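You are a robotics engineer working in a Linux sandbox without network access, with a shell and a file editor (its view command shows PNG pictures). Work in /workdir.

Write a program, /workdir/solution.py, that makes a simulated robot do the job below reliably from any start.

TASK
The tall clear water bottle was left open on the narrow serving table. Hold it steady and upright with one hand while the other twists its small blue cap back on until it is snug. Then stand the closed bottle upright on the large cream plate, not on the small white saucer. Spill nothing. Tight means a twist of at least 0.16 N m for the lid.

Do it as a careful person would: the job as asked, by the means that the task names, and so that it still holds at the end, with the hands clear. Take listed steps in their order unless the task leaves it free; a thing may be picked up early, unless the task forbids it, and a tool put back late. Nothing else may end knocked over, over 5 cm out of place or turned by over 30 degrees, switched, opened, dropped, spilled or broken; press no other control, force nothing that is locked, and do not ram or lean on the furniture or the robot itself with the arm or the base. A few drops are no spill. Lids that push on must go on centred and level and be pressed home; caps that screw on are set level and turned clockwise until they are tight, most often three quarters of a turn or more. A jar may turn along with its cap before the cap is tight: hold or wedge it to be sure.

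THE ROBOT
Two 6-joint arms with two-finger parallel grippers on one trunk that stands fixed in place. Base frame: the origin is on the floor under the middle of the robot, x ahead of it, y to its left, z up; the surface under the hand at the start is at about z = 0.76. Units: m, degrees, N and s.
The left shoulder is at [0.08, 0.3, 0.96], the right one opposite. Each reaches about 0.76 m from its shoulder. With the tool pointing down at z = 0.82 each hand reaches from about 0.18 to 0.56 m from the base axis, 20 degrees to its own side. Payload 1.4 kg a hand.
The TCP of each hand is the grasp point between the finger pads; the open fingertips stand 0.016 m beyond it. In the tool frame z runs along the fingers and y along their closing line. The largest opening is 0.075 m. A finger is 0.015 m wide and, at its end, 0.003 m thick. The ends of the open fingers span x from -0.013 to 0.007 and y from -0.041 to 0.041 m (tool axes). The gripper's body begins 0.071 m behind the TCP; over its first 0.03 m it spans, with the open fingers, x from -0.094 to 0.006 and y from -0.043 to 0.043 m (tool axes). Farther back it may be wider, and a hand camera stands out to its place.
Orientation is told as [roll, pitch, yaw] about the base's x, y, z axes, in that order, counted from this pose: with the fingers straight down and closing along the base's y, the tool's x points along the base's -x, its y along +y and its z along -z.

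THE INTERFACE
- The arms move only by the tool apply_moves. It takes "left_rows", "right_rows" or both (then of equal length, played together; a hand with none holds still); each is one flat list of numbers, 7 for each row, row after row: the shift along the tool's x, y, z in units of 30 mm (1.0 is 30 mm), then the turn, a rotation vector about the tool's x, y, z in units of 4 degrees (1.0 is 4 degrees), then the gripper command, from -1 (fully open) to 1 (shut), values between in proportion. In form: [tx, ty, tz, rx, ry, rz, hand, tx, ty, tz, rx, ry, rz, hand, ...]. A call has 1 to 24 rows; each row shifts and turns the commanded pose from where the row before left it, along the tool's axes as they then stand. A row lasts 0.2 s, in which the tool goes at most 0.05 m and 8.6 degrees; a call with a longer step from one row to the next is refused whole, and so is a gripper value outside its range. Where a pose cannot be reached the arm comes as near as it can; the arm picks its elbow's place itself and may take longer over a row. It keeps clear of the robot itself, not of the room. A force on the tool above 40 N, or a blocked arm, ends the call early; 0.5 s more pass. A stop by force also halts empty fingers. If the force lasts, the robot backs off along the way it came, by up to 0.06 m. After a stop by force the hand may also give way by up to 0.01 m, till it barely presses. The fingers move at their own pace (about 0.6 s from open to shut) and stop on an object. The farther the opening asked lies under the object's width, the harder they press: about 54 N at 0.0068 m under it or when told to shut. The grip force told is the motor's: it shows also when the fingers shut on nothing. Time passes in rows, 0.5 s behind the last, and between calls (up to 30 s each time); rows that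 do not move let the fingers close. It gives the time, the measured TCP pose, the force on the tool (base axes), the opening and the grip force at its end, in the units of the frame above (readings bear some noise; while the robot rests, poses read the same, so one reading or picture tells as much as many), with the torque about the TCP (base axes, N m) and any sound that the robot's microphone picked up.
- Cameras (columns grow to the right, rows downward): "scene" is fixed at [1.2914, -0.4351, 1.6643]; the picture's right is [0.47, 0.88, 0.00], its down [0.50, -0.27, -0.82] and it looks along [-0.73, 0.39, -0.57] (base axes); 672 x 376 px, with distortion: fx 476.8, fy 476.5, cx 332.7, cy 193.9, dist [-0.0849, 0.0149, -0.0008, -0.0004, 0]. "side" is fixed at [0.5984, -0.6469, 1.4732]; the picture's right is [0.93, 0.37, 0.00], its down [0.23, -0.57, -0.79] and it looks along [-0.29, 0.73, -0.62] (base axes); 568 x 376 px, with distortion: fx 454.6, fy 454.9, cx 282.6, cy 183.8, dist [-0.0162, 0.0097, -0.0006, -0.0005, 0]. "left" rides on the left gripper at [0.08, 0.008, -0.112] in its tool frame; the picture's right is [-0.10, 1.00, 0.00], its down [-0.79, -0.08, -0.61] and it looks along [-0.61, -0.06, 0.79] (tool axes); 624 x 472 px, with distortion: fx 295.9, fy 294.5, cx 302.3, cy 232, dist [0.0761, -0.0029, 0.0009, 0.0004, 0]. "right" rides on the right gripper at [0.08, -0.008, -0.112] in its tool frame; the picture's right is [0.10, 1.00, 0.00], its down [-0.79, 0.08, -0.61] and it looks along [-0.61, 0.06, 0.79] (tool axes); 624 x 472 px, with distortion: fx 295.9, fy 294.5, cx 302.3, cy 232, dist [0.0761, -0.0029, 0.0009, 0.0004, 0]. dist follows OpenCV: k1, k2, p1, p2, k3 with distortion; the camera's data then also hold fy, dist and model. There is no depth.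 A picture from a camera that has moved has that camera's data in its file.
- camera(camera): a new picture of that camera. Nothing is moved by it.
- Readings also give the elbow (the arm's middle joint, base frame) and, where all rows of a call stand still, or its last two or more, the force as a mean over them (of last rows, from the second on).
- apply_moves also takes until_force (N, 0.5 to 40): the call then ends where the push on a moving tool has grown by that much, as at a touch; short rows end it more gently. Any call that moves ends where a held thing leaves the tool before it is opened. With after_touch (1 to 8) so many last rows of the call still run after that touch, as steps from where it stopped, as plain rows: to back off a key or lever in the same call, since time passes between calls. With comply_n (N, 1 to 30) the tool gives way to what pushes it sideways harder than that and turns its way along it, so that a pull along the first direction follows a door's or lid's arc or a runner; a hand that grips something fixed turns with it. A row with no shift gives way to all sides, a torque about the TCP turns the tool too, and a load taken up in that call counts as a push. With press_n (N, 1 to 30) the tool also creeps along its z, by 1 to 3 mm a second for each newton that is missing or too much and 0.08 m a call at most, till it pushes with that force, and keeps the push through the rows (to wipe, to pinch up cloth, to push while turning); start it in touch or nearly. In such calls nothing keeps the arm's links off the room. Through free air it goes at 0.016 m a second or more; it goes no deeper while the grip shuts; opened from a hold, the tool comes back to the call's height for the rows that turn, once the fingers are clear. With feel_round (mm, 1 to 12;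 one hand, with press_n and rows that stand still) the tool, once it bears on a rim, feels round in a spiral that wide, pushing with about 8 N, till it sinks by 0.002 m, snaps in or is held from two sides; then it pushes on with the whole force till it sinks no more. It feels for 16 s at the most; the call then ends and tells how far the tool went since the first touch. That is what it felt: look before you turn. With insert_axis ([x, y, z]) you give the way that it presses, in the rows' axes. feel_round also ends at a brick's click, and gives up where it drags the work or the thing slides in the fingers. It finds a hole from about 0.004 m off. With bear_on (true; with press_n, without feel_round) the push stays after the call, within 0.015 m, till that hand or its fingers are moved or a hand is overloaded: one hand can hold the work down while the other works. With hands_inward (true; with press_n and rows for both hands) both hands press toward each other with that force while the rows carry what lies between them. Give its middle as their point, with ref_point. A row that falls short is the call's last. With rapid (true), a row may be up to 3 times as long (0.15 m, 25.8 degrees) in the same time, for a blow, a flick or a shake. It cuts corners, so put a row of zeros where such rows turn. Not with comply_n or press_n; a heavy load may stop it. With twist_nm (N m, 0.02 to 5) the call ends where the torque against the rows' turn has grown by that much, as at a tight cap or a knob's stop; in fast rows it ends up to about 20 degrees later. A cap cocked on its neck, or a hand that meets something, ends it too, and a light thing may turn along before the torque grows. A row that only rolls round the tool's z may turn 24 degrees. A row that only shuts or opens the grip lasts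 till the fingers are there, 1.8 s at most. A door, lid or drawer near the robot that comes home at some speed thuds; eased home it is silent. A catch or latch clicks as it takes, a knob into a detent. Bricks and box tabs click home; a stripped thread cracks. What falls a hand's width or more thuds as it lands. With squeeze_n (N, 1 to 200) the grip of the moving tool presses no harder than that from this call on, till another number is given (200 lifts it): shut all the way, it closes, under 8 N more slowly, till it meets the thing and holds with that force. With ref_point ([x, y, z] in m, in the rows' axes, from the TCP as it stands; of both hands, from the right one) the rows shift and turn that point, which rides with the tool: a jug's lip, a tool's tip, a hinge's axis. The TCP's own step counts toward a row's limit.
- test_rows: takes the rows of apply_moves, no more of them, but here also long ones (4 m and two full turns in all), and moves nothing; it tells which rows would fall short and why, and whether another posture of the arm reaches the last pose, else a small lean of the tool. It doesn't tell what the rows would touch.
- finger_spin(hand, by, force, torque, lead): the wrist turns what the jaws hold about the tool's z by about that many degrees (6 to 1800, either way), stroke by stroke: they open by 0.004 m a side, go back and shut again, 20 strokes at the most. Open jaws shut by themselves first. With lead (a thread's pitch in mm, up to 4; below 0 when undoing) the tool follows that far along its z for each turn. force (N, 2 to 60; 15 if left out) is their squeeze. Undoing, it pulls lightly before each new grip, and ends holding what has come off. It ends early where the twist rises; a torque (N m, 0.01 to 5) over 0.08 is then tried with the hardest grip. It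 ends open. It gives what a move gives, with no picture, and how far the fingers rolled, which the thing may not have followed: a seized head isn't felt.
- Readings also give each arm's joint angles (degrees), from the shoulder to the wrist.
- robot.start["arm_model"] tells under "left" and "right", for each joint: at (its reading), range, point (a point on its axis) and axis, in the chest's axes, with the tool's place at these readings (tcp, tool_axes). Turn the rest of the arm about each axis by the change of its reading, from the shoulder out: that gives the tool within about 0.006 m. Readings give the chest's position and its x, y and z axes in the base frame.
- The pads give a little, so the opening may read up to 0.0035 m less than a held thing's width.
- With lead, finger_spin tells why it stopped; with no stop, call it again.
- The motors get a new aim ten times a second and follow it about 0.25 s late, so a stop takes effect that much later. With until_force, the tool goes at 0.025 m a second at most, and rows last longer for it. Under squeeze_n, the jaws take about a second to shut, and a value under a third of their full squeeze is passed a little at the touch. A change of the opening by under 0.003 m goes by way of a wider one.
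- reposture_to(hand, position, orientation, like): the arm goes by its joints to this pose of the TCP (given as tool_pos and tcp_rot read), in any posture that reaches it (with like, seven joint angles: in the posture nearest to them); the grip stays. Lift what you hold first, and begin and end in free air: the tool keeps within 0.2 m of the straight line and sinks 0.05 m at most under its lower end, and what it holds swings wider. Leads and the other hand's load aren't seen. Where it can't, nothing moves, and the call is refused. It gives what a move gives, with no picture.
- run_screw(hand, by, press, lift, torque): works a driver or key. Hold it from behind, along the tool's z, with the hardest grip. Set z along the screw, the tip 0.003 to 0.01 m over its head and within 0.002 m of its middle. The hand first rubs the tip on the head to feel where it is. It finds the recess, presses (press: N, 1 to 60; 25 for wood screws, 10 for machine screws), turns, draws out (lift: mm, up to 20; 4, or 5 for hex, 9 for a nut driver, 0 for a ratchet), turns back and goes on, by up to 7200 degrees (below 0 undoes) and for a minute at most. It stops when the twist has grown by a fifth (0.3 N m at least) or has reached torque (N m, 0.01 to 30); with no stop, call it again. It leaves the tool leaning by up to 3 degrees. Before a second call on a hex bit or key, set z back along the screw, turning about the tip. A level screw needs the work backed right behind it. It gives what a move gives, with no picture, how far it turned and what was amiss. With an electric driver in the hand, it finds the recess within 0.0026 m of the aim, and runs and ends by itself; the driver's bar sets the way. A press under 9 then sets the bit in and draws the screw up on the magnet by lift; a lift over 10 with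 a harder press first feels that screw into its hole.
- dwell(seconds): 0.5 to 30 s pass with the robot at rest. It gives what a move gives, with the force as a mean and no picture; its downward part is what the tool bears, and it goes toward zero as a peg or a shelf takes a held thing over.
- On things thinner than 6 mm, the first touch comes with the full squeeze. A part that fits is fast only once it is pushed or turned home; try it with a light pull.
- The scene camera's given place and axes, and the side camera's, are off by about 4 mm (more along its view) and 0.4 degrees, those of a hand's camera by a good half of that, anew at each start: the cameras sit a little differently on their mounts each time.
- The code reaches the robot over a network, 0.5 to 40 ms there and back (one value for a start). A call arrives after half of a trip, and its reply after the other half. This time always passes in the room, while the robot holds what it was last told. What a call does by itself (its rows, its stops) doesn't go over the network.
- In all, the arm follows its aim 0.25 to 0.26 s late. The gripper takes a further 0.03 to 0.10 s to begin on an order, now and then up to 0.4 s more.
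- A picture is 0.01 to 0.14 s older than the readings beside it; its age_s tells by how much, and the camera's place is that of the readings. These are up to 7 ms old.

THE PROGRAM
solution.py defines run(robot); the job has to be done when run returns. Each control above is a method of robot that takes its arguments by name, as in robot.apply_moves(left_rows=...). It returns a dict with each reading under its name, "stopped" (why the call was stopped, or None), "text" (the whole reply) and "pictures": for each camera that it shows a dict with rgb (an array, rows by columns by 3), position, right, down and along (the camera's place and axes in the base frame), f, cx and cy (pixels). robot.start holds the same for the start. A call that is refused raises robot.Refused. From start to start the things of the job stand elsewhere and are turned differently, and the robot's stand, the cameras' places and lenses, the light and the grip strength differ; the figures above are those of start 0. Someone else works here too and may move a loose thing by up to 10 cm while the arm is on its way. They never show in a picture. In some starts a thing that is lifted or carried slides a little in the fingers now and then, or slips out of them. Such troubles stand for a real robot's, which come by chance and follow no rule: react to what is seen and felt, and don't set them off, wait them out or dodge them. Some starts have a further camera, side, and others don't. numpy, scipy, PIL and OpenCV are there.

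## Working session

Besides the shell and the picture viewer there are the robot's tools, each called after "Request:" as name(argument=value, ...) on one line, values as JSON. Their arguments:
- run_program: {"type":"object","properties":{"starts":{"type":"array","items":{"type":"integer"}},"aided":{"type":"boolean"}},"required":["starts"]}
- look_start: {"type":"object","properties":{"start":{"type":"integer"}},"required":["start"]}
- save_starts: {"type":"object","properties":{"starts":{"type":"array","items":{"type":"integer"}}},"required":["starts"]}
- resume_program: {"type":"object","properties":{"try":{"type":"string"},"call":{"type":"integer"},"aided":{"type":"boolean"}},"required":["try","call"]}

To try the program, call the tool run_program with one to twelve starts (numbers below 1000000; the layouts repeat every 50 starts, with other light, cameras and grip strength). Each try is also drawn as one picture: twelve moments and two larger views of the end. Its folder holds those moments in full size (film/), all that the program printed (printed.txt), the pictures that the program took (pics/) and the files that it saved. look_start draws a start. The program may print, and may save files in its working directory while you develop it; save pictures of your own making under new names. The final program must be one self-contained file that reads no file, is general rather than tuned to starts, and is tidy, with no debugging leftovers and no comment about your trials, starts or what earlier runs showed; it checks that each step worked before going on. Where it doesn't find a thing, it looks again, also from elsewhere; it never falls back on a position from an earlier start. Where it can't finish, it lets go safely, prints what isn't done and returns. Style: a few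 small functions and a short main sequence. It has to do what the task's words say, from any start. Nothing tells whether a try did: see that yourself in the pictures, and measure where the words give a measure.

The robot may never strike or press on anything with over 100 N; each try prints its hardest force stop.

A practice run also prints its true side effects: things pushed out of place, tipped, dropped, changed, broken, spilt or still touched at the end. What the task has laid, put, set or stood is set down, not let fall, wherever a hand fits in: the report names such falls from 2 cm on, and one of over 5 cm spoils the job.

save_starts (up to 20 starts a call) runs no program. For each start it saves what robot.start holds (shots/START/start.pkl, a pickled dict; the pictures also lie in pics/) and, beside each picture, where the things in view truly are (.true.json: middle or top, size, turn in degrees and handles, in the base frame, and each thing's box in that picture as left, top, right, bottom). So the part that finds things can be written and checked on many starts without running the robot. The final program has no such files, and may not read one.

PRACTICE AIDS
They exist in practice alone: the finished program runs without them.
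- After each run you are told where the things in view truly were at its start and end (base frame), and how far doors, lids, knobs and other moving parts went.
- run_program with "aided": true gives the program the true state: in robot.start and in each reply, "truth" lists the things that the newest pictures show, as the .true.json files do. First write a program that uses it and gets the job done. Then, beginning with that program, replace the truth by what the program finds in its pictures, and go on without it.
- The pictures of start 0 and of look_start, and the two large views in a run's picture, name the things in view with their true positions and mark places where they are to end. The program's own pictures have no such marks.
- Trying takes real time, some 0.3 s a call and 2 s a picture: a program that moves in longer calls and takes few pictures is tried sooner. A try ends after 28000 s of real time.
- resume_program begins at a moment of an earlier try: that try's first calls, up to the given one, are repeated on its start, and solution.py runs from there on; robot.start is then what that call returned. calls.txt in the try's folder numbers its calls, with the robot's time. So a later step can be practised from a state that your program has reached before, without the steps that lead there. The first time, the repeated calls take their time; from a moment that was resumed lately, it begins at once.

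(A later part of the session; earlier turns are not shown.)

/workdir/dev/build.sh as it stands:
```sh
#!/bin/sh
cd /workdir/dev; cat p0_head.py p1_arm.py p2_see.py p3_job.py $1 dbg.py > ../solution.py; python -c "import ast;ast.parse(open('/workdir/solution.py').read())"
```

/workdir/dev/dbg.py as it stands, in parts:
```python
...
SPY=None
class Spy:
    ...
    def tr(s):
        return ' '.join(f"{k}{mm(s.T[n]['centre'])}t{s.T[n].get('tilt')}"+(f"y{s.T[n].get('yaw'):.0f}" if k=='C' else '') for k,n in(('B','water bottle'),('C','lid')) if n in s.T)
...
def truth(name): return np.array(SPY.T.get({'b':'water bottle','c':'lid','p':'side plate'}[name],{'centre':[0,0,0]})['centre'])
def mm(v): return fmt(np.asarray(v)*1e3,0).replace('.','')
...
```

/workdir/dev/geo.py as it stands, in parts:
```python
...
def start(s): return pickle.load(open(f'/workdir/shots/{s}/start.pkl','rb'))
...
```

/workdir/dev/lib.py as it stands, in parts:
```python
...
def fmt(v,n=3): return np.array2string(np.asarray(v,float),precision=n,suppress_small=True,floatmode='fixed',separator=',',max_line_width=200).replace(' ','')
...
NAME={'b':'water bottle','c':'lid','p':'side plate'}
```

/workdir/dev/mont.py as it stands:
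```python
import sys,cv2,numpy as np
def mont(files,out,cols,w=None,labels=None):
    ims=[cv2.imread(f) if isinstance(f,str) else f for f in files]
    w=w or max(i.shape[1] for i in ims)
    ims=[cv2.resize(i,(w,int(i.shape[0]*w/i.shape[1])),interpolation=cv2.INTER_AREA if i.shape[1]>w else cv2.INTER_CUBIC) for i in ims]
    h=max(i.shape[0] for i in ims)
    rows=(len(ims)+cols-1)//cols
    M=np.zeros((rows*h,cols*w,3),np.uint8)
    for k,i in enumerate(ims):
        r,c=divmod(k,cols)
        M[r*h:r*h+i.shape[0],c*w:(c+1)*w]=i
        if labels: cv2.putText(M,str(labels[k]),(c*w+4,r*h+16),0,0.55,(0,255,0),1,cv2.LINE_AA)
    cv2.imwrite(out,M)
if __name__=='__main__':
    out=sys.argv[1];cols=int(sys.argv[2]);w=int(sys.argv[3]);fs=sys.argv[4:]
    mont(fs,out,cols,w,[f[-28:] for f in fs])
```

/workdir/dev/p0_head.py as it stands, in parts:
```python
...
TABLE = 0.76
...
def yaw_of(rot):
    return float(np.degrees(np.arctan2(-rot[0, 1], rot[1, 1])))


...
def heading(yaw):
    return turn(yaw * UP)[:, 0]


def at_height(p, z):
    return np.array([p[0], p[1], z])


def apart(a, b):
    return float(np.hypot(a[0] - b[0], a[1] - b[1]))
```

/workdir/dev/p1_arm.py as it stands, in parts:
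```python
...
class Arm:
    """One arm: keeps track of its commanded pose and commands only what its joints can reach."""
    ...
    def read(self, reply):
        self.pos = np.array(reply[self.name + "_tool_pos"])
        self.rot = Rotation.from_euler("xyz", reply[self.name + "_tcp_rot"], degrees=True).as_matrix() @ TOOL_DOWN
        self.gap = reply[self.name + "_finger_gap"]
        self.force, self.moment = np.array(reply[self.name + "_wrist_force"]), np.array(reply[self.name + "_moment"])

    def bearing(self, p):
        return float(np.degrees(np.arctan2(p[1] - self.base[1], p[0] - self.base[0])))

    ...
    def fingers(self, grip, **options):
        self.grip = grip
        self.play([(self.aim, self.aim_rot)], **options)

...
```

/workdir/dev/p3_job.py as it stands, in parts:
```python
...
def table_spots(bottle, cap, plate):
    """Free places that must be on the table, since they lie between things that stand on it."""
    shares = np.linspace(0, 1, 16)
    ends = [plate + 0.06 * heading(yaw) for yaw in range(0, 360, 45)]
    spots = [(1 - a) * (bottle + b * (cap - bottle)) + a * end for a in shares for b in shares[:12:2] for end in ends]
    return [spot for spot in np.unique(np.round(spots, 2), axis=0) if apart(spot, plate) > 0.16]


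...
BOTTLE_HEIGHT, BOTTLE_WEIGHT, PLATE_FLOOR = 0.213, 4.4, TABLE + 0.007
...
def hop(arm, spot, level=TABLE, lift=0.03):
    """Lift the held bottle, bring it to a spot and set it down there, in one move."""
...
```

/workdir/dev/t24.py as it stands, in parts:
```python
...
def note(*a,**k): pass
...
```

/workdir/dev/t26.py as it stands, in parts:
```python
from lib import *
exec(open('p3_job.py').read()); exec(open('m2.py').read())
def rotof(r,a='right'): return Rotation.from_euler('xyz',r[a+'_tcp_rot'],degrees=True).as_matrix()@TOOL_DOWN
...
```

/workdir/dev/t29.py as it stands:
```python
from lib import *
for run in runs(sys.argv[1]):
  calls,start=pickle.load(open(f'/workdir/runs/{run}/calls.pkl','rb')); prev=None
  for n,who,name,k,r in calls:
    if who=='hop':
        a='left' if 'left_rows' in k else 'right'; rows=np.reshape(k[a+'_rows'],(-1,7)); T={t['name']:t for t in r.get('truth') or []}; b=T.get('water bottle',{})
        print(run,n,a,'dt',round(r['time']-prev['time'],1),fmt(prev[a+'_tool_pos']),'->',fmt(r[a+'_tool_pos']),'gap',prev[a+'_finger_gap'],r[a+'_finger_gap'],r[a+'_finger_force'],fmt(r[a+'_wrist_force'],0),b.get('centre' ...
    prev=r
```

```bash
cd /workdir/runs; for s in 150 153; do echo == $s; cat 023_start$s/notes.txt | cut -c1-170; done
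```

```text
== 150
[20 p6] survey [-0,-3] [3,-4] [1,-1]
[25 p9] hover left [-2,4,0] B[449,-39,866]t0 C[480,-221,766]t0y-90
[30 p10] first 0.78 [-3,-8,18] [-0.100,5.000] B[449,-39,866]t0 C[480,-221,766]t0y-90
[33 p11] close 0.82 [-5,-7,17] [0.200,5.300] B[449,-39,866]t0 C[480,-221,766]t0y-90
[36 p12] close 0.82 [-6,-7,16] [0.200,5.300] B[449,-39,866]t0 C[480,-221,766]t0y-90
[42 p12] before B[449,-39,866]t0 C[480,-221,766]t0y-90
[43 p12] grip 63.5 [443,-41,868] B[449,-39,867]t0 C[480,-221,766]t0y-90
[46 p13] cap hover 70 [0,3,0] B[449,-39,867]t0 C[480,-221,766]t0y-90
[49 p14] cap 0.97 [-0,6,-4] [-2.800,-0.600] B[449,-39,867]t0 C[480,-221,766]t0y-90
[52 p15] cap 0.96 [-4,5,-2] [-1.500,-0.100] B[449,-39,867]t0 C[480,-221,766]t0y-90
[55 p16] cap 0.96 [-3,5,-2] [-1.700,-1.700] B[449,-39,867]t0 C[480,-221,766]t0y-90
[59 p16] cap low [-0,-0,3] B[449,-39,867]t0 C[480,-221,766]t0y-90
[60 p16] cap grip 30.7 B[449,-39,867]t0 C[480,-223,767]t0y-90
[64 p16] hop [470,-160,866] [1,2,5] [-0.200,-0.000,0.200] B[478,-156,867]t0 C[366,-358,1016]t1y-111
[66 p17] in hand 0.51 [-0.7,-0.4,-1.6] B[477,-156,867]t0 C[412,-339,1018]t1y-106
[66 p17] neck_open 0.68 [11.9,-2.5,-1.6]
[72 p18] in hand 0.6 [-0.3,-0.7,-3.8] B[477,-156,867]t0 C[480,-164,1006]t2y-81
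[72 p18] neck_open 0.72 [-5.6,5.9,2.5]
[77 p19] neck_open 0.61 [-0.2,-1.8,0.0]
[77 p19] rest [-0.8,5.2] dz -1.3 B[477,-156,867]t0 C[473,-152,980]t1y-81
[81 p20] neck_open 0.64 [0.2,-0.1,0.0]
[81 p20] rest [-1.0,-0.2] dz 0.1 B[477,-156,867]t0 C[473,-158,980]t1y-81
[85 p21] neck_open 0.64 [-0.3,-0.0,-0.0]
[85 p21] rest [1.1,1.1] dz 0.1 B[477,-156,867]t0 C[475,-157,980]t1y-81
[89 p22] neck_open 0.61 [0.2,0.1,0.0]
[89 p22] rest [0.9,-2.0] dz -0.0 B[477,-156,867]t0 C[475,-160,980]t1y-81
[94 p23] neck_open 0.63 [-0.1,0.1,0.0]
[94 p23] rest [0.6,-0.4] dz -0.4 B[477,-156,867]t0 C[474,-158,980]t0y-81
[97 p24] neck_open 0.57 [-0.2,-0.6,-0.0]
[97 p24] rest [-1.0,1.6] dz 0.3 B[477,-156,867]t0 C[473,-157,980]t1y-81
[101 p25] neck_open 0.62 [0.2,0.1,0.0]
[101 p25] rest [-0.9,-2.5] dz -0.2 B[477,-156,866]t0 C[473,-160,980]t1y-81
[105 p26] neck_open 0.68 [-0.5,0.3,-0.0]
[105 p26] rest [2.9,-0.3] dz 0.3 B[477,-156,866]t0 C[476,-158,980]t1y-81
[109 p27] neck_open 0.63 [0.3,-0.5,0.0]
[109 p27] rest [-0.8,1.5] dz -0.4 B[477,-156,866]t0 C[473,-157,980]t1y-81
[113 p28] neck_open 0.57 [0.3,0.3,0.0]
[113 p28] rest [-1.9,-1.3] dz -0.1 B[477,-156,866]t0 C[472,-159,980]t1y-81
[117 p29] neck_open 0.67 [-0.5,0.0,0.0]
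[117 p29] rest [0.7,-1.2] dz 0.4 B[477,-156,866]t0 C[475,-159,980]t1y-81
[121 p30] neck_open 0.63 [-2.0,-0.9,0.0]
[121 p30] rest [3.3,1.1] dz 2.5 B[477,-156,866]t0 C[475,-158,980]t1y-81
[124 p31] neck_open 0.51 [-0.2,-0.4,-0.0]
[124 p31] rest [-1.0,1.2] dz 0.5 B[477,-157,866]t0 C[471,-158,980]t2y-81
[128 p32] neck_open 0.59 [0.2,-0.1,0.0]
[128 p32] rest [1.5,1.3] dz -0.4 B[477,-157,866]t0 C[473,-158,980]t1y-81
[132 p33] neck_open 0.24 [6.4,3.0,-0.0]
[132 p33] TROUBLE the bottle's neck is not where it should be B[477,-157,866]t0 C[469,-159,980]t2y-81
[139 p34] in hand 0.64 [-4.5,-0.1,-5.1] B[477,-157,866]t0 C[411,-339,1008]t2y-106
[139 p34] neck_open 0.71 [10.7,-2.7,-2.0]
[141 p34] TEXT seat_cap ['heard: thud', 'stopped in row 9 (right hand): the held thing left the tool; the comma']
[141 p34] TROUBLE stopped in row 9 (right hand): the held thing left the tool; the commanded pose is now the measured one B[477,-157,866]t0 C[414,-329,766]t0y-102
[154 p40] cap hover 70 [-4,-2,0] B[477,-157,866]t0 C[414,-329,766]t0y-102
[157 p41] cap 0.97 [-4,-1,-2] [-2.400,3.100] B[477,-157,866]t0 C[414,-329,766]t0y-102
[160 p42] cap 0.96 [-7,0,-1] [-0.600,2.200] B[477,-157,866]t0 C[414,-329,766]t0y-102
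[165 p43] cap 0.96 [-7,0,-1] [-0.900,0.600] B[477,-157,866]t0 C[414,-329,766]t0y-102
[170 p43] cap low [-1,0,2] B[477,-157,866]t0 C[414,-329,766]t0y-102
[171 p43] cap grip 30.6 B[477,-157,866]t0 C[413,-333,767]t0y-103
[176 p44] in hand 0.5 [-2.3,0.0,-0.4] B[477,-157,866]t0 C[411,-339,1019]t1y-104
[176 p44] neck_open 0.7 [10.8,-2.7,-1.8]
[181 p45] in hand 0.64 [-1.6,-1.1,-7.8] B[477,-157,866]t0 C[480,-164,1002]t4y-82
[181 p45] neck_open 0.71 [-5.1,6.0,2.8]
[186 p46] neck_open 0.62 [0.7,-1.8,0.0]
[186 p46] rest [-3.3,3.6] dz -2.0 B[477,-157,866]t0 C[472,-154,981]t4y-81
[191 p47] neck_open 0.69 [0.4,0.4,0.0]
[191 p47] rest [0.1,-0.9] dz -0.4 B[477,-157,866]t0 C[476,-158,980]t3y-81
[195 p48] neck_open 0.66 [-0.1,-0.2,0.0]
[195 p48] rest [0.1,0.5] dz 0.1 B[477,-157,866]t0 C[476,-157,980]t4y-81
[199 p49] neck_open 0.63 [0.1,-0.1,0.0]
[199 p49] rest [-1.5,1.3] dz -0.1 B[477,-157,866]t0 C[474,-156,980]t3y-81
[203 p50] neck_open 0.67 [0.2,0.6,-0.0]
[203 p50] rest [1.5,-1.5] dz -0.1 B[477,-157,866]t0 C[477,-159,980]t3y-81
[207 p51] neck_open 0.66 [-0.1,-0.2,-0.0]
[207 p51] rest [-1.7,0.1] dz -0.1 B[477,-157,866]t0 C[474,-158,980]t3y-81
[213 p52] SEATED after 6 want [1.5,0.5] enc [1.5,0.2,-7.0] B[477,-157,867]t0 C[477,-157,973]t0y-81
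[213 p52] ranges 72 [84.000,-46.000] 11.7
[214 p52] stroke False 64.67 [np.float64(0.12)] 30.5 B[477,-157,867]t0 C[477,-157,972]t0y-146
[219 p53] neck_capped 0.73 [0.3,-1.5,-2.4]
[223 p54] neck_capped 0.73 [-0.7,2.0,-0.2]
[228 p55] neck_capped 0.75 [-0.4,-0.0,1.1]
[230 p55] stroke False 129.42 [np.float64(0.12)] 30.9 B[477,-157,867]t0 C[478,-157,971]t1y85
[235 p56] neck_capped 0.74 [2.0,0.1,-3.8]
[240 p57] neck_capped 0.75 [-0.4,-0.1,0.0]
[244 p57] stroke True 79.78 [np.float64(-0.07), np.float64(0.23), np.float64(0.49)] 30.5 B[477,-157,867]t1 C[478,-158,970]t1y9
[246 p57] turned 273.86
[251 p59] plate [-2,0] [29,-432] B[477,-157,867]t1 C[478,-158,970]t1y9
[252 p59] hop [446,275,874] [-1,1,2] [-0.400,-0.800,0.100] B[447,276,873]t1 C[448,277,976]t1y83
[254 p61] plate [-2,-1] [-1,1] B[447,276,873]t1 C[448,277,976]t1y83
[257 p62] end 0.85 [-2.300,5.000] B[446,276,873]t0 C[446,276,976]t0y83
[263 p64] time 358.0
== 153
[20 p6] survey [-8,1] [-6,1] [-2,2]
[25 p9] hover right [7,0,0] B[526,-334,866]t0 C[480,-460,766]t0y-90
[28 p10] first 0.65 [1,16,-33] [5.800,-5.600] B[526,-334,866]t0 C[480,-460,766]t0y-90
[31 p11] close 0.73 [8,10,-34] [6.300,-5.500] B[526,-334,866]t0 C[480,-460,766]t0y-90
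[36 p12] close 0.68 [6,7,-31] [7.800,-4.400] B[526,-334,866]t0 C[480,-460,766]t0y-90
[40 p13] close 0.72 [6,9,-30] [7.300,-4.800] B[526,-334,866]t0 C[480,-460,766]t0y-90
[44 p13] before B[526,-334,866]t0 C[480,-460,766]t0y-90
[45 p13] grip 62.1 [535,-332,822] B[526,-334,867]t0 C[480,-460,766]t0y-90
[46 p13] hop [477,-179,819] [25,1,47] [1.100,-10.200,-0.900] B[478,-181,868]t3 C[480,-460,766]t0y-90
[57 p16] hover left [10,-4,0] B[473,-183,866]t0 C[480,-460,766]t0y-90
[62 p17] first 0.77 [6,-11,38] [-2.300,0.200] B[473,-183,866]t0 C[480,-460,766]t0y-90
[66 p18] close 0.79 [5,-14,37] [-4.600,2.500] B[473,-183,866]t0 C[480,-460,766]t0y-90
[70 p19] close 0.84 [5,-16,37] [-4.900,4.200] B[473,-183,866]t0 C[480,-460,766]t0y-90
[76 p19] before B[473,-183,866]t0 C[480,-460,766]t0y-90
[77 p19] grip 62.8 [458,-189,890] B[472,-184,867]t1 C[480,-460,766]t0y-90
[78 p19] hop [450,-220,887] [14,-9,78] [-9.000,-6.800,0.700] B[468,-203,868]t3 C[480,-460,766]t0y-90
[80 p19] TROUBLE the bottle slipped in the hand B[467,-197,866]t0 C[480,-460,766]t0y-90
[99 p26] survey [-14,-3] [-7,1] [-4,2]
[105 p29] hover left [14,2,0] B[467,-197,866]t0 C[480,-460,766]t0y-90
[108 p30] first 0.8 [7,-5,38] [-3.900,1.300] B[467,-197,866]t0 C[480,-460,766]t0y-90
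[111 p31] close 0.83 [3,-4,36] [-3.800,1.100] B[467,-197,866]t0 C[480,-460,766]t0y-90
[114 p32] close 0.84 [6,-9,36] [-4.800,3.700] B[467,-197,866]t0 C[480,-460,766]t0y-90
[118 p32] before B[467,-197,866]t0 C[480,-460,766]t0y-90
[119 p32] grip 62.3 [452,-203,890] B[467,-197,866]t0 C[480,-460,766]t0y-90
[120 p32] hop [440,-230,887] [18,-10,87] [-10.300,-8.200,1.300] B[463,-209,868]t4 C[480,-460,766]t0y-90
[122 p32] TROUBLE the bottle slipped in the hand B[455,-190,866]t0 C[480,-460,766]t0y-90
[141 p39] survey [-15,-3] [-7,2] [-1,1]
[147 p42] hover left [11,2,0] B[455,-190,866]t0 C[480,-460,766]t0y-90
[150 p43] first 0.8 [10,-7,39] [-4.300,2.100] B[455,-190,866]t0 C[480,-460,766]t0y-90
[154 p44] close 0.81 [8,-9,39] [-4.700,2.900] B[455,-190,866]t0 C[480,-460,766]t0y-90
[158 p45] close 0.83 [4,-4,35] [-3.600,2.200] B[455,-190,866]t0 C[480,-460,766]t0y-90
[165 p45] before B[455,-190,866]t0 C[480,-460,766]t0y-90
[166 p45] grip 61.6 [438,-194,886] B[455,-190,867]t0 C[480,-460,766]t0y-90
[167 p45] hop [430,-180,883] [0,-2,3] [0.100,0.200,-0.100] B[445,-179,866]t0 C[480,-460,766]t0y-90
[170 p46] cap hover 74 [-5,13,0] B[445,-179,866]t0 C[480,-460,766]t0y-90
[173 p47] cap 0.94 [3,10,-12] [5.200,-3.100] B[445,-179,867]t0 C[480,-460,766]t0y-90
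[176 p48] cap 0.9 [8,6,-13] [4.300,-2.500] B[445,-179,867]t0 C[480,-460,766]t0y-90
[181 p49] cap 0.89 [8,6,-12] [6.000,-1.400] B[445,-179,867]t0 C[480,-460,766]t0y-90
[185 p49] cap low [0,0,5] B[445,-179,867]t0 C[480,-460,766]t0y-90
[186 p49] cap grip 30.9 B[445,-179,866]t0 C[483,-453,767]t0y-89
[191 p50] in hand 0.34 [0.7,-0.3,-8.6] B[445,-179,866]t0 C[370,-343,1023]t2y-76
[191 p50] neck_open 0.65 [15.5,6.2,-8.7]
[195 p51] in hand 0.52 [1.9,-0.1,-2.3] B[445,-179,867]t0 C[443,-168,1019]t2y-51
[195 p51] neck_open 0.73 [-9.7,-11.7,1.2]
[202 p52] neck_open 0.42 [8.2,-1.5,0.0]
[202 p52] rest [-8.6,5.5] dz -5.1 B[445,-179,867]t0 C[432,-175,980]t2y-53
[206 p53] neck_open 0.59 [0.1,1.6,-0.0]
[206 p53] rest [-0.9,-2.4] dz 0.2 B[445,-179,867]t0 C[440,-182,980]t3y-53
[210 p54] neck_open 0.6 [0.4,0.1,0.0]
[210 p54] rest [-1.0,-0.1] dz -0.1 B[445,-179,867]t0 C[440,-179,980]t3y-53
[214 p55] neck_open 0.6 [-0.0,-0.3,-0.0]
[214 p55] rest [0.1,-0.1] dz 0.0 B[445,-179,867]t0 C[441,-179,980]t3y-53
[218 p56] neck_open 0.6 [0.1,-0.2,-0.0]
[218 p56] rest [0.7,1.2] dz -0.2 B[445,-179,867]t0 C[442,-178,980]t2y-53
[222 p57] neck_open 0.59 [-0.2,0.6,-0.0]
[222 p57] rest [0.1,-2.2] dz 0.4 B[445,-179,866]t0 C[440,-182,980]t3y-57
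[226 p58] neck_open 0.6 [-0.1,-0.4,-0.0]
[226 p58] rest [1.0,0.1] dz 0.3 B[445,-179,866]t0 C[441,-180,980]t3y-57
[231 p59] neck_open 0.61 [0.2,-0.4,0.0]
[231 p59] rest [-0.2,2.5] dz -0.9 B[445,-179,867]t0 C[440,-178,980]t3y-57
[235 p60] neck_open 0.53 [0.2,-0.0,0.0]
[235 p60] rest [-2.7,0.4] dz 0.4 B[445,-179,867]t0 C[437,-180,980]t3y-57
[239 p61] neck_open 0.58 [-0.5,-0.2,-0.0]
[239 p61] rest [-1.2,1.0] dz 0.1 B[445,-179,867]t0 C[439,-179,980]t3y-57
[243 p62] neck_open 0.62 [0.6,0.9,-0.0]
[243 p62] rest [0.6,-2.1] dz 0.2 B[445,-179,866]t0 C[441,-182,980]t3y-57
[247 p63] neck_open 0.6 [-0.3,-0.3,-0.0]
[247 p63] rest [1.4,-1.0] dz 0.2 B[445,-179,866]t0 C[442,-181,980]t3y-57
[251 p64] neck_open 0.56 [-0.0,-0.1,0.0]
[251 p64] rest [-1.9,-1.7] dz -0.2 B[445,-179,866]t0 C[438,-181,980]t3y-57
[255 p65] neck_open 0.59 [0.8,0.1,-0.0]
[255 p65] rest [1.8,1.8] dz -0.6 B[445,-179,866]t0 C[443,-178,979]t3y-57
[260 p66] neck_open 0.59 [-0.4,0.2,0.0]
[260 p66] rest [2.4,-0.7] dz 0.3 B[445,-179,866]t0 C[443,-180,980]t3y-57
[264 p67] neck_open 0.58 [-0.4,-0.6,0.0]
[264 p67] rest [-0.7,-0.2] dz 0.1 B[445,-179,866]t0 C[439,-180,980]t3y-57
[264 p67] TROUBLE the cap did not go onto the neck B[445,-179,866]t0 C[439,-180,980]t3y-57
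[271 p68] in hand 0.37 [-2.3,-0.6,-5.9] B[445,-179,866]t0 C[363,-346,1029]t2y-80
[271 p68] neck_open 0.66 [16.4,7.3,-10.3]
[276 p69] in hand 0.57 [-0.9,-1.1,-2.7] B[445,-179,866]t0 C[446,-166,1014]t4y-57
[276 p69] neck_open 0.72 [-9.9,-12.7,3.6]
[283 p70] neck_open 0.24 [5.4,4.5,0.0]
[283 p70] TROUBLE the bottle's neck is not where it should be B[445,-179,866]t0 C[428,-178,979]t4y-58
[290 p71] in hand 0.58 [-5.5,0.1,-2.7] B[445,-179,866]t0 C[363,-347,1024]t3y-83
[290 p71] neck_open 0.65 [15.3,6.6,-9.2]
[296 p72] in hand 0.61 [-2.2,-1.6,-6.4] B[445,-179,866]t0 C[448,-166,1007]t4y-58
[296 p72] neck_open 0.71 [-8.6,-12.0,3.1]
[303 p73] neck_open 0.26 [5.4,3.5,0.0]
[303 p73] TROUBLE the bottle's neck is not where it should be B[445,-179,867]t0 C[429,-178,979]t4y-59
[310 p74] in hand 0.6 [-5.7,-0.1,-2.5] B[445,-179,866]t0 C[362,-347,1024]t3y-82
[310 p74] neck_open 0.67 [16.1,7.6,-9.8]
[312 p74] TEXT seat_cap ['heard: thud', 'stopped in row 18 (right hand): the held thing left the tool; the comm']
[312 p74] TROUBLE stopped in row 18 (right hand): the held thing left the tool; the commanded pose is now the measured one B[445,-179,866]t0 C[405,-249,766]t0y-103
[323 p79] hop [430,-100,883] [-1,-3,2] [-0.000,0.300,-0.700] B[444,-101,867]t0 C[405,-249,766]t0y-103
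[326 p80] cap hover 74 [-14,1,0] B[444,-101,867]t0 C[405,-249,766]t0y-103
[329 p81] cap 0.97 [-6,1,-13] [5.400,-2.300] B[444,-101,867]t0 C[405,-249,766]t0y-103
[332 p82] cap 0.96 [-0,-1,-13] [5.600,-1.300] B[444,-101,867]t0 C[405,-249,766]t0y-103
[337 p83] cap 0.96 [2,-1,-13] [5.800,-2.400] B[444,-101,867]t0 C[405,-249,766]t0y-103
[342 p83] cap low [1,0,6] B[443,-101,867]t0 C[405,-249,766]t0y-103
[343 p83] cap grip 30.8 B[443,-101,867]t0 C[404,-241,767]t0y-102
[347 p83] hop [430,-180,882] [1,-1,4] [-0.000,0.300,-0.300] B[447,-177,867]t1 C[364,-371,1024]t2y-123
[349 p84] in hand 0.41 [-6.1,0.4,6.7] B[447,-177,867]t1 C[367,-345,1026]t2y-118
[349 p84] neck_open 0.64 [17.7,6.8,-9.0]
[354 p85] in hand 0.52 [1.0,-0.1,-2.1] B[447,-177,867]t0 C[452,-165,1004]t3y-93
[354 p85] neck_open 0.69 [-7.9,-11.0,2.2]
[361 p86] neck_open 0.45 [5.9,-1.7,0.0]
[361 p86] rest [-7.0,4.5] dz -5.5 B[447,-177,867]t0 C[437,-175,980]t3y-94
[366 p87] neck_open 0.57 [0.2,1.3,-0.0]
[366 p87] rest [-0.3,-2.3] dz 0.1 B[447,-177,867]t0 C[443,-181,980]t3y-94
[370 p88] neck_open 0.6 [0.0,-0.2,0.0]
[370 p88] rest [-0.5,0.2] dz -0.1 B[447,-177,867]t0 C[443,-178,980]t3y-94
[374 p89] neck_open 0.58 [0.4,0.2,0.0]
[374 p89] rest [0.3,0.3] dz -0.3 B[447,-177,867]t0 C[444,-178,980]t3y-94
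[378 p90] neck_open 0.57 [-0.1,0.4,-0.0]
[378 p90] rest [0.6,-2.3] dz 0.4 B[447,-177,867]t0 C[445,-180,980]t3y-94
[382 p91] neck_open 0.61 [-0.1,-0.3,-0.0]
[382 p91] rest [1.1,-0.0] dz -0.1 B[447,-177,867]t0 C[445,-178,980]t3y-94
[386 p92] neck_open 0.63 [-0.2,-0.4,0.0]
[386 p92] rest [-0.8,0.3] dz -0.2 B[447,-177,867]t0 C[443,-178,980]t3y-94
[390 p93] neck_open 0.58 [-0.6,0.0,-0.0]
[390 p93] rest [-1.6,-1.1] dz 0.4 B[447,-177,867]t0 C[441,-180,980]t3y-94
[394 p94] neck_open 0.6 [1.0,0.1,-0.0]
[394 p94] rest [-0.4,1.5] dz -0.6 B[447,-177,867]t0 C[444,-177,980]t3y-94
[399 p95] neck_open 0.59 [0.8,0.3,-0.0]
[399 p95] rest [1.3,1.4] dz -0.9 B[447,-177,867]t0 C[446,-177,979]t3y-94
[403 p96] neck_open 0.59 [-1.1,0.1,-0.0]
[403 p96] rest [0.9,-1.2] dz 1.1 B[447,-177,867]t0 C[445,-179,980]t3y-94
[407 p97] neck_open 0.6 [-0.6,-0.6,0.0]
[407 p97] rest [-2.2,1.5] dz 0.3 B[447,-177,867]t0 C[441,-177,980]t3y-94
[411 p98] neck_open 0.59 [0.1,1.0,0.0]
[411 p98] rest [1.8,-2.8] dz -0.0 B[447,-177,867]t0 C[445,-181,980]t3y-94
[417 p99] SEATED after 13 want [2.5,0.0] enc [3.0,1.2,-6.7] B[447,-177,867]t1 C[447,-177,973]t1y-94
[417 p99] ranges 84 [87.000,-53.000] 7.63
[418 p99] TEXT swing ['right hand out of reach, approached as f']
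[418 p99] stroke False 53.41 [np.float64(0.09)] 30.9 B[446,-179,867]t1 C[444,-179,973]t1y-148
[423 p100] neck_capped 0.61 [-5.0,-4.9,8.6]
[428 p101] neck_capped 0.67 [-2.5,-1.7,1.1]
[430 p101] stroke False 141.1 [np.float64(0.08)] 31.0 B[445,-179,867]t1 C[443,-180,971]t2y73
[435 p102] neck_capped 0.63 [-0.5,-0.3,-5.6]
[440 p103] neck_capped 0.7 [0.4,-2.0,1.2]
[445 p104] neck_capped 0.66 [0.2,-1.3,1.3]
[455 p104] stroke True 76.22 [np.float64(-0.16), np.float64(0.2), np.float64(0.32), np.float64(0.28), np.float64(0.33)] 31.2 B[445,-179,867]t1 C[443,-180,970]t1y-2
[457 p104] turned 270.72
[462 p106] plate [-7,0] [3,-342] B[445,-179,867]t1 C[444,-180,970]t1y-2
[463 p106] hop [435,163,889] [2,-3,1] [0.700,0.800,-1.400] B[453,163,874]t4 C[452,156,977]t4y60
[465 p108] plate [-7,1] [11,0] B[453,163,874]t4 C[452,156,977]t4y60
[468 p109] end 0.81 [-2.600,2.000] B[454,171,873]t0 C[454,171,976]t0y60
[474 p111] time 660.7
```

```bash
cd /workdir/dev; cat > t30.py <<'E'
from lib import *
import re
exec(compile(re.sub(r'.*#D\n','',open('p3_job.py').read()),'p3','exec'))
class Rb: pass
rb=Rb();rb.start=geo.start(0);L,R=Arm(rb,'left'),Arm(rb,'right')
for s in range(50):
    T=geo.truth(s);b,c,p=(at_height(T[NAME[k]]['centre'],TABLE) for k in 'bcp')
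    spots=[q for q in table_spots(b,c,p) if .37<apart(q,L.base)<.66]
    cost=lambda q:max(apart(q,R.base),.34)+.1*apart(q,L.base)
    room=lambda q:(q-R.base)@heading(R.bearing(c)+90)
    w=min(spots,key=cost); w2=min([q for q in spots if room(q)>.135],key=cost)
    print(s,'b',fmt(b[:2],2),'c',fmt(c[:2],2),'p',fmt(p[:2],2),'| bL %.2f bR %.2f room %.2f cR %.2f'%(apart(b,L.base),apart(b,R.base),room(b),apart(c,R.base)),'| w %.2f w2 %.2f'%(apart(w,R.base),apart(w2,R.base)),fmt(w2[:2],2),'hop %.2f'%apart(b,w2))
E
timeout 300 python t30.py
```

```text
0 b [0.45,-0.04] c [0.48,-0.22] p [0.45,0.28] | bL 0.52 bR 0.47 room 0.18 cR 0.43 | w 0.43 w2 0.45 [0.45,-0.07] hop 0.03
1 b [0.44,-0.28] c [0.44,-0.34] p [0.41,0.14] | bL 0.69 bR 0.38 room 0.07 cR 0.38 | w 0.37 w2 0.37 [0.41,-0.17] hop 0.11
2 b [0.50,-0.28] c [0.63,-0.29] p [0.58,0.34] | bL 0.73 bR 0.44 room 0.01 cR 0.57 | w 0.47 w2 0.47 [0.51,-0.15] hop 0.13
3 b [0.53,-0.33] c [0.48,-0.46] p [0.44,0.16] | bL 0.79 bR 0.47 room 0.13 cR 0.45 | w 0.41 w2 0.41 [0.44,-0.15] hop 0.20
4 b [0.55,-0.16] c [0.53,-0.25] p [0.45,0.27] | bL 0.67 bR 0.51 room 0.09 cR 0.47 | w 0.48 w2 0.48 [0.50,-0.10] hop 0.07
5 b [0.35,-0.17] c [0.41,-0.29] p [0.47,0.25] | bL 0.56 bR 0.32 room 0.12 cR 0.35 | w 0.33 w2 0.33 [0.35,-0.14] hop 0.03
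6 b [0.50,-0.23] c [0.63,-0.27] p [0.60,0.25] | bL 0.69 bR 0.45 room 0.04 cR 0.57 | w 0.47 w2 0.49 [0.51,-0.10] hop 0.13
7 b [0.35,-0.14] c [0.48,-0.28] p [0.51,0.40] | bL 0.53 bR 0.33 room 0.15 cR 0.42 | w 0.33 w2 0.33 [0.35,-0.14] hop 0.00
8 b [0.49,-0.01] c [0.48,-0.20] p [0.41,0.41] | bL 0.53 bR 0.52 room 0.18 cR 0.43 | w 0.45 w2 0.47 [0.46,-0.06] hop 0.06
9 b [0.43,-0.04] c [0.53,-0.24] p [0.53,0.28] | bL 0.50 bR 0.46 room 0.22 cR 0.47 | w 0.45 w2 0.45 [0.46,-0.09] hop 0.06
10 b [0.42,-0.11] c [0.52,-0.34] p [0.53,0.15] | bL 0.55 bR 0.41 room 0.22 cR 0.46 | w 0.41 w2 0.41 [0.42,-0.11] hop 0.01
11 b [0.51,-0.32] c [0.60,-0.39] p [0.52,0.27] | bL 0.77 bR 0.45 room 0.05 cR 0.55 | w 0.46 w2 0.46 [0.50,-0.18] hop 0.14
12 b [0.46,-0.38] c [0.48,-0.47] p [0.54,0.25] | bL 0.79 bR 0.41 room 0.07 cR 0.45 | w 0.41 w2 0.41 [0.46,-0.21] hop 0.17Traceback (most recent call last):
  File "/workdir/dev/t30.py", line 11, in <module>
    w=min(spots,key=cost); w2=min([q for q in spots if room(q)>.135],key=cost)
                              ~~~^^^^^^^^^^^^^^^^^^^^^^^^^^^^^^^^^^^^^^^^^^^^^
ValueError: min() iterable argument is empty
```

```bash
cd /workdir/dev; sed -i 's/w2=min(\[q for q in spots if room(q)>.135\],key=cost)/w2=min(spots,key=lambda q:cost(q)+5*max(0,.135-room(q)))/; s/.hop %.2f.%apart(b,w2))/"hop %.2f room %.2f"%(apart(b,w2),room(w2)))/; s/for s in range(50)/for s in range(13,50)/' t30.py; timeout 300 python t30.py
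```

```text
13 b [0.29,0.16] c [0.52,0.09] p [0.04,0.59] | bL 0.27 bR 0.52 room 0.20 cR 0.60 | w 0.55 w2 0.57 [0.41,0.15] hop 0.12 room 0.12
14 b [0.40,-0.20] c [0.48,-0.34] p [0.49,0.26] | bL 0.61 bR 0.35 room 0.13 cR 0.42 | w 0.35 w2 0.35 [0.40,-0.20] hop 0.01 room 0.14
15 b [0.50,-0.12] c [0.53,-0.35] p [0.45,0.28] | bL 0.61 bR 0.48 room 0.23 cR 0.47 | w 0.45 w2 0.45 [0.49,-0.16] hop 0.05 room 0.18
16 b [0.41,-0.43] c [0.53,-0.49] p [0.55,0.23] | bL 0.81 bR 0.37 room 0.01 cR 0.51 | w 0.39 w2 0.39 [0.44,-0.23] hop 0.21 room 0.21
17 b [0.49,-0.03] c [0.58,-0.20] p [0.57,0.30] | bL 0.54 bR 0.50 room 0.18 cR 0.53 | w 0.50 w2 0.51 [0.49,-0.03] hop 0.00 room 0.18
18 b [0.53,-0.34] c [0.48,-0.48] p [0.58,0.18] | bL 0.79 bR 0.47 room 0.16 cR 0.46 | w 0.45 w2 0.45 [0.50,-0.19] hop 0.15 room 0.28
19 b [0.38,-0.16] c [0.48,-0.30] p [0.47,0.28] | bL 0.56 bR 0.34 room 0.14 cR 0.42 | w 0.35 w2 0.35 [0.38,-0.16] hop 0.01 room 0.14
20 b [0.40,-0.12] c [0.48,-0.25] p [0.53,0.29] | bL 0.54 bR 0.39 room 0.14 cR 0.42 | w 0.38 w2 0.38 [0.40,-0.12] hop 0.01 room 0.14
21 b [0.51,-0.24] c [0.63,-0.28] p [0.67,0.36] | bL 0.70 bR 0.45 room 0.04 cR 0.57 | w 0.48 w2 0.50 [0.53,-0.13] hop 0.12 room 0.15
22 b [0.51,0.03] c [0.48,-0.15] p [0.49,0.46] | bL 0.52 bR 0.56 room 0.17 cR 0.44 | w 0.48 w2 0.52 [0.48,0.01] hop 0.04 room 0.16
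23 b [0.45,-0.12] c [0.54,-0.34] p [0.49,0.29] | bL 0.57 bR 0.43 room 0.21 cR 0.48 | w 0.43 w2 0.43 [0.45,-0.12] hop 0.00 room 0.21
24 b [0.57,0.04] c [0.67,-0.06] p [0.36,0.36] | bL 0.58 bR 0.62 room 0.13 cR 0.65 | w 0.61 w2 0.61 [0.46,0.16] hop 0.17 room 0.28
25 b [0.55,-0.29] c [0.48,-0.35] p [0.41,0.31] | bL 0.77 bR 0.49 room 0.06 cR 0.42 | w 0.42 w2 0.42 [0.46,-0.16] hop 0.16 room 0.18
26 b [0.37,-0.52] c [0.48,-0.57] p [0.49,0.11] | bL 0.87 bR 0.38 room -0.02 cR 0.50 | w 0.34 w2 0.34 [0.40,-0.25] hop 0.27 room 0.22
27 b [0.47,-0.13] c [0.55,-0.34] p [0.55,0.25] | bL 0.59 bR 0.44 room 0.20 cR 0.49 | w 0.44 w2 0.44 [0.47,-0.13] hop 0.00 room 0.20
28 b [0.54,-0.50] c [0.48,-0.59] p [0.46,0.17] | bL 0.94 bR 0.52 room 0.10 cR 0.51 | w 0.40 w2 0.40 [0.45,-0.22] hop 0.30 room 0.29
29 b [0.47,-0.31] c [0.48,-0.45] p [0.40,0.14] | bL 0.74 bR 0.41 room 0.13 cR 0.44 | w 0.38 w2 0.38 [0.41,-0.15] hop 0.17 room 0.26
30 b [0.53,-0.14] c [0.48,-0.31] p [0.42,0.25] | bL 0.64 bR 0.50 room 0.17 cR 0.42 | w 0.43 w2 0.43 [0.46,-0.13] hop 0.07 room 0.18
31 b [0.45,-0.14] c [0.58,-0.29] p [0.60,0.23] | bL 0.58 bR 0.42 room 0.16 cR 0.52 | w 0.42 w2 0.42 [0.45,-0.14] hop 0.01 room 0.15
32 b [0.41,-0.19] c [0.45,-0.34] p [0.40,0.29] | bL 0.60 bR 0.36 room 0.14 cR 0.39 | w 0.36 w2 0.37 [0.40,-0.16] hop 0.03 room 0.17
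33 b [0.53,-0.11] c [0.48,-0.20] p [0.46,0.39] | bL 0.62 bR 0.51 room 0.08 cR 0.43 | w 0.46 w2 0.48 [0.48,-0.06] hop 0.07 room 0.14
34 b [0.49,-0.08] c [0.48,-0.27] p [0.53,0.34] | bL 0.58 bR 0.48 room 0.18 cR 0.42 | w 0.43 w2 0.45 [0.48,-0.13] hop 0.05 room 0.13
35 b [0.43,-0.16] c [0.41,-0.34] p [0.45,0.36] | bL 0.59 bR 0.40 room 0.18 cR 0.35 | w 0.36 w2 0.36 [0.41,-0.20] hop 0.05 room 0.14
36 b [0.47,-0.19] c [0.52,-0.34] p [0.46,0.28] | bL 0.64 bR 0.43 room 0.15 cR 0.46 | w 0.42 w2 0.42 [0.47,-0.19] hop 0.00 room 0.15
37 b [0.39,-0.30] c [0.53,-0.50] p [0.50,0.11] | bL 0.68 bR 0.33 room 0.13 cR 0.51 | w 0.33 w2 0.33 [0.39,-0.27] hop 0.03 room 0.16
38 b [0.43,-0.15] c [0.43,-0.36] p [0.44,0.17] | bL 0.58 bR 0.40 room 0.21 cR 0.38 | w 0.37 w2 0.37 [0.42,-0.21] hop 0.06 room 0.15
39 b [0.48,-0.12] c [0.55,-0.34] p [0.44,0.36] | bL 0.60 bR 0.46 room 0.21 cR 0.49 | w 0.46 w2 0.46 [0.48,-0.12] hop 0.01 room 0.21
40 b [0.34,-0.11] c [0.48,-0.26] p [0.47,0.21] | bL 0.50 bR 0.34 room 0.16 cR 0.42 | w 0.34 w2 0.34 [0.34,-0.11] hop 0.00 room 0.16
41 b [0.42,-0.32] c [0.48,-0.43] p [0.47,0.06] | bL 0.72 bR 0.36 room 0.09 cR 0.44 | w 0.36 w2 0.36 [0.42,-0.25] hop 0.07 room 0.16
42 b [0.46,-0.29] c [0.43,-0.50] p [0.39,0.25] | bL 0.71 bR 0.40 room 0.20 cR 0.42 | w 0.35 w2 0.35 [0.40,-0.20] hop 0.11 room 0.25
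43 b [0.47,-0.21] c [0.44,-0.34] p [0.50,0.19] | bL 0.66 bR 0.42 room 0.13 cR 0.39 | w 0.40 w2 0.40 [0.45,-0.20] hop 0.03 room 0.14
44 b [0.34,-0.59] c [0.43,-0.54] p [0.40,0.09] | bL 0.93 bR 0.40 room -0.09 cR 0.44 | w 0.33 w2 0.33 [0.34,-0.13] hop 0.46 room 0.29
45 b [0.39,-0.23] c [0.48,-0.24] p [0.47,0.32] | bL 0.62 bR 0.34 room 0.03 cR 0.42 | w 0.34 w2 0.39 [0.40,-0.11] hop 0.12 room 0.14
46 b [0.47,0.01] c [0.62,0.06] p [0.12,0.58] | bL 0.50 bR 0.51 room 0.04 cR 0.66 | w 0.52 w2 0.52 [0.41,0.09] hop 0.10 room 0.14
47 b [0.45,-0.03] c [0.48,-0.25] p [0.46,0.23] | bL 0.51 bR 0.48 room 0.23 cR 0.42 | w 0.43 w2 0.44 [0.46,-0.12] hop 0.10 room 0.14
48 b [0.53,-0.36] c [0.53,-0.56] p [0.55,0.19] | bL 0.81 bR 0.47 room 0.17 cR 0.54 | w 0.47 w2 0.47 [0.51,-0.18] hop 0.18 room 0.32
49 b [0.52,-0.27] c [0.63,-0.23] p [0.57,0.38] | bL 0.73 bR 0.47 room -0.02 cR 0.57 | w 0.48 w2 0.50 [0.52,-0.10] hop 0.17 room 0.14
```

```bash
cd /workdir/dev; cat x_hop.py; timeout 100 python t29.py '02[3-6]_*'; cat ../runs/025_start152/notes.txt ../runs/026_start153/notes.txt | cut -c1-200
```

```text
def run(robot):
    robot.start.update(robot.dwell(seconds=.5))
    L=Arm(robot,'left'); L.grip=1; L.yaw=yaw_of(L.rot); L.grip_height=L.pos[2]-TABLE
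    L.look(); fixed=robot.camera(camera='scene'); robot.camera(camera='right')
    L.fingers(1,squeeze_n=200); note(L.gap*1e3,SPY.last['left_finger_force'],show=True)
    for spot in ([.45,-.22,TABLE],[.46,-.18,TABLE],[.45,-.1,TABLE],[.46,-.18,TABLE]):
        hop(L,np.array(spot)); note(L.gap*1e3,mm(L.pos-L.goal),SPY.tr(),show=True)
023_start150 64 left dt 6.0 [0.443,-0.041,0.869] -> [0.471,-0.158,0.870] gap 0.0635 0.0635 32.2 [2.,-1.,2.] [0.478, -0.156, 0.867] 0 None []
023_start150 252 left dt 6.4 [0.471,-0.158,0.871] -> [0.445,0.276,0.876] gap 0.0635 0.0635 32.6 [-2.,-1.,4.] [0.447, 0.276, 0.873] 1 None []
023_start151 43 left dt 6.1 [0.434,-0.275,0.868] -> [0.409,-0.202,0.867] gap 0.0635 0.0635 37.4 [-1.,1.,1.] [0.415, -0.203, 0.867] 1 None []
023_start151 128 left dt 6.7 [0.407,-0.203,0.867] -> [0.410,0.138,0.866] gap 0.0635 0.0635 37.1 [0.,0.,-1.] [0.417, 0.14, 0.874] 4 None []
023_start152 43 right dt 6.1 [0.501,-0.281,0.856] -> [0.513,-0.129,0.857] gap 0.0623 0.0615 31.0 [-4.,-2.,5.] [0.516, -0.129, 0.867] 1 None []
023_start152 95 left dt 6.0 [0.507,-0.139,0.877] -> [0.525,-0.169,0.936] gap 0.0616 0.046 32.7 [-1.,-0.,8.] [0.522, -0.144, 0.868] 6 None []
023_start152 142 left dt 6.1 [0.506,-0.144,0.876] -> [0.512,-0.159,0.876] gap 0.062 0.062 33.4 [-6.,4.,4.] [0.521, -0.153, 0.867] 0 None []
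023_start153 46 right dt 6.1 [0.535,-0.332,0.822] -> [0.503,-0.178,0.866] gap 0.0621 0.0614 34.3 [-2.,-3.,7.] [0.478, -0.181, 0.868] 3 None []
023_start153 78 left dt 5.7 [0.458,-0.189,0.890] -> [0.464,-0.230,0.965] gap 0.0628 0.0306 31.7 [0.,-1.,7.] [0.468, -0.203, 0.868] 3 None []
023_start153 120 left dt 6.0 [0.453,-0.203,0.890] -> [0.458,-0.240,0.974] gap 0.0623 0.0246 31.4 [2.,0.,9.] [0.463, -0.209, 0.868] 4 None []
023_start153 167 left dt 5.9 [0.438,-0.194,0.886] -> [0.430,-0.182,0.886] gap 0.0616 0.0615 32.3 [0.,-1.,1.] [0.445, -0.179, 0.866] 0 None []
023_start153 323 left dt 6.2 [0.430,-0.182,0.886] -> [0.429,-0.103,0.885] gap 0.0615 0.0615 32.5 [-0.,-1.,-3.] [0.444, -0.101, 0.867] 0 None []
023_start153 347 left dt 5.7 [0.429,-0.103,0.884] -> [0.431,-0.181,0.885] gap 0.0615 0.0615 32.3 [-1.,2.,2.] [0.447, -0.177, 0.867] 1 None []
023_start153 463 left dt 6.7 [0.430,-0.183,0.886] -> [0.438,0.160,0.890] gap 0.0615 0.0615 32.4 [-1.,-1.,4.] [0.453, 0.163, 0.874] 4 None []
023_start154 47 left dt 5.9 [0.542,-0.164,0.864] -> [0.498,-0.102,0.863] gap 0.0632 0.0632 33.3 [-0.,-2.,2.] [0.498, -0.1, 0.867] 0 None []
023_start154 72 left dt 5.9 [0.498,-0.102,0.863] -> [0.500,-0.131,0.864] gap 0.0632 0.0632 33.6 [-1.,1.,2.] [0.502, -0.126, 0.867] 0 None []
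023_start155 40 left dt 6.0 [0.347,-0.182,0.864] -> [0.360,-0.141,0.863] gap 0.0632 0.0632 33.1 [1.,-1.,2.] [0.361, -0.135, 0.867] 0 None []
023_start155 138 left dt 6.6 [0.359,-0.142,0.864] -> [0.466,0.242,0.867] gap 0.0632 0.0632 32.6 [-1.,0.,-1.] [0.467, 0.242, 0.873] 1 None []
026_start153 6 left dt 5.9 [0.458,-0.189,0.891] -> [0.462,-0.234,0.967] gap 0.0625 0.028 50.9 [-0.,1.,9.] [0.462, -0.207, 0.867] 1 None []
[10 p0] 0.37 [512,-151,995] [-0.914,-1.306]
[36 p4] [-0,-0,-2] B[516,-136,866]t0 C[403,-58,1039]t5y-63
[41 p5] [1,-0,1] B[516,-136,866]t0 C[403,-58,1039]t5y-63
[45 p6] [-1,-0,-0] B[516,-136,866]t0 C[403,-58,1038]t5y-63
[5 p2] 62.5 55.0
[6 p2] hop [450,-220,888] [12,-14,79] [-9.800,-7.200,0.100] B[462,-207,867]t1 C[480,-460,766]t0y-90
```

```bash
cd /workdir/dev; cat > x_hop.py <<'E'

def run(robot):
    robot.start.update(robot.dwell(seconds=.5))
    L=Arm(robot,'left'); L.grip=1; L.yaw=yaw_of(L.rot); L.grip_height=L.pos[2]-TABLE
    robot.camera(camera='scene')
    L.fingers(1-2*.055/.075,squeeze_n=40); note(L.gap*1e3,SPY.last['left_finger_force'],SPY.tr(),show=True)
    global holds_bottle
    holds_bottle=lambda arm: .058<arm.gap<.068
    try: hop(L,np.array([.44,.16,TABLE]),PLATE_FLOOR,.04)
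    except Trouble as t: note(t,show=True)
    note(L.gap*1e3,mm(L.pos),SPY.tr(),show=True)
    for c in SPY.calls: print(c[0],c[1],c[4]['time'],c[4]['left_tool_pos'],c[4]['left_finger_gap'],c[4]['left_wrist_force'],c[4]['stopped'])
    robot.camera(camera='scene');note(SPY.tr(),show=True)
E
./build.sh x_hop.py
```

```text
(no output)
```

Request:
resume_program(try="023_start153", call=77, aided=true)

```text
start 153: the program ran to its end; ended at 115 s after 5 calls; force stops 0; side effects: water bottle is still touched; picture: runs/027_start153/film.png
truly, at the start (base frame, m): water bottle middle [0.526, -0.334, 0.866], turned -32.0 degrees; side plate middle [0.442, 0.163, 0.77], turned 81.0 degrees; lid middle [0.48, -0.46, 0.766], turned -90.0 degrees
truly, at the end (base frame, m): water bottle middle [0.452, 0.159, 0.874], turned 30.0 degrees; side plate middle [0.442, 0.163, 0.77], turned 82.0 degrees; lid middle [0.48, -0.46, 0.766], turned -90.0 degrees; paper tissue middle [0.865, 0.061, 0.763]
[3 p0] 62.6 33.4 B[472,-183,867]t1 C[480,-460,766]t0y-90
[4 p0] 62.6 [439,157,890] B[452,159,874]t4 C[480,-460,766]t0y-90
1 run 107.9 [0.4589, -0.1888, 0.8909] 0.0626 [-2.5, 3.7, 2.2] None
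3 run 108.7 [0.4589, -0.1888, 0.8909] 0.0626 [-1.9, 3.2, 2.4] None
4 hop 114.7 [0.4391, 0.157, 0.8898] 0.0626 [-1.1, 0.0, 2.8] None
[5 p1] B[452,159,874]t4 C[480,-460,766]t0y-90
```

```bash
cd /workdir/dev; cat > x_hop.py <<'E'

def run(robot):
    robot.start.update(robot.dwell(seconds=.5))
    L=Arm(robot,'left'); L.grip=1; L.yaw=yaw_of(L.rot); L.grip_height=L.pos[2]-TABLE
    robot.camera(camera='scene')
    L.fingers(1-2*.055/.075,squeeze_n=40); note(L.gap*1e3,SPY.last['left_finger_force'],SPY.tr(),show=True)
    global holds_bottle,let_go
    holds_bottle=lambda arm: .058<arm.gap<.068
    real=let_go; let_go=lambda arm:None
    x=.46 if truth('c')[1]<-.4 else .52
    try:
        for i in range(10):
            hop(L,np.array([x,[0,-.2][i%2],TABLE])); note(L.gap*1e3,mm(L.pos-L.goal),SPY.tr(),show=True)
            if L.pos[2]-L.goal[2]>.02: break
    except Trouble as t: note(t,show=True)
    note(L.gap*1e3,mm(L.pos),SPY.tr(),show=True)
    for c in SPY.calls[-2:]: print(c[0],c[1],c[4]['time'],c[4]['left_tool_pos'],c[4]['left_finger_gap'],c[4]['left_wrist_force'],c[4]['stopped'])
    robot.camera(camera='scene');note(SPY.tr(),show=True)
    real(L)
    robot.camera(camera='scene');note(SPY.tr(),show=True)
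E
./build.sh x_hop.py
```

```text
(no output)
```

Request:
resume_program(try="023_start153", call=77, aided=true)

```text
start 153: the program ran to its end; ended at 172 s after 17 calls; force stops 0; side effects: none; picture: runs/028_start153/film.png
truly, at the start (base frame, m): water bottle middle [0.526, -0.334, 0.866], turned -32.0 degrees; side plate middle [0.442, 0.163, 0.77], turned 81.0 degrees; lid middle [0.48, -0.46, 0.766], turned -90.0 degrees
truly, at the end (base frame, m): water bottle middle [0.475, -0.195, 0.866], turned -36.0 degrees; side plate middle [0.442, 0.163, 0.77], turned 81.0 degrees; lid middle [0.48, -0.46, 0.766], turned -90.0 degrees; cloth napkin middle [0.823, -0.301, 0.768]
[3 p0] 62.6 33.4 B[472,-183,867]t1 C[480,-460,766]t0y-90
[4 p0] 61.7 [0,-3,0] B[471,1,867]t0 C[480,-460,766]t0y-90
[5 p0] 61.7 [2,-2,7] B[475,-195,867]t0 C[480,-460,766]t0y-90
[6 p0] 61.7 [0,-3,-1] B[471,0,867]t1 C[480,-460,766]t0y-90
[7 p0] 61.4 [2,-3,11] B[476,-195,867]t1 C[480,-460,766]t0y-90
[8 p0] 61.4 [0,-3,-1] B[471,1,867]t0 C[480,-460,766]t0y-90
[9 p0] 61.4 [2,-2,6] B[475,-194,867]t0 C[480,-460,766]t0y-90
[10 p0] 61.4 [2,-6,7] B[473,-2,867]t2 C[480,-460,766]t0y-90
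[11 p0] 61.4 [2,-3,12] B[475,-193,868]t4 C[480,-460,766]t0y-90
[12 p0] 61.4 [-0,-2,-1] B[468,3,867]t2 C[480,-460,766]t0y-90
[13 p0] 61.4 [1,-2,7] B[473,-192,867]t2 C[480,-460,766]t0y-90
[13 p0] 61.4 [461,-202,908] B[473,-192,867]t2 C[480,-460,766]t0y-90
12 hop 162.8 [0.4599, -0.0025, 0.9041] 0.0614 [-0.5, -1.4, 1.7] None
13 hop 168.8 [0.4611, -0.2019, 0.9077] 0.0614 [0.2, -0.6, 4.9] None
[14 p1] B[473,-192,867]t2 C[480,-460,766]t0y-90
[17 p2] B[475,-195,866]t0 C[480,-460,766]t0y-90
```

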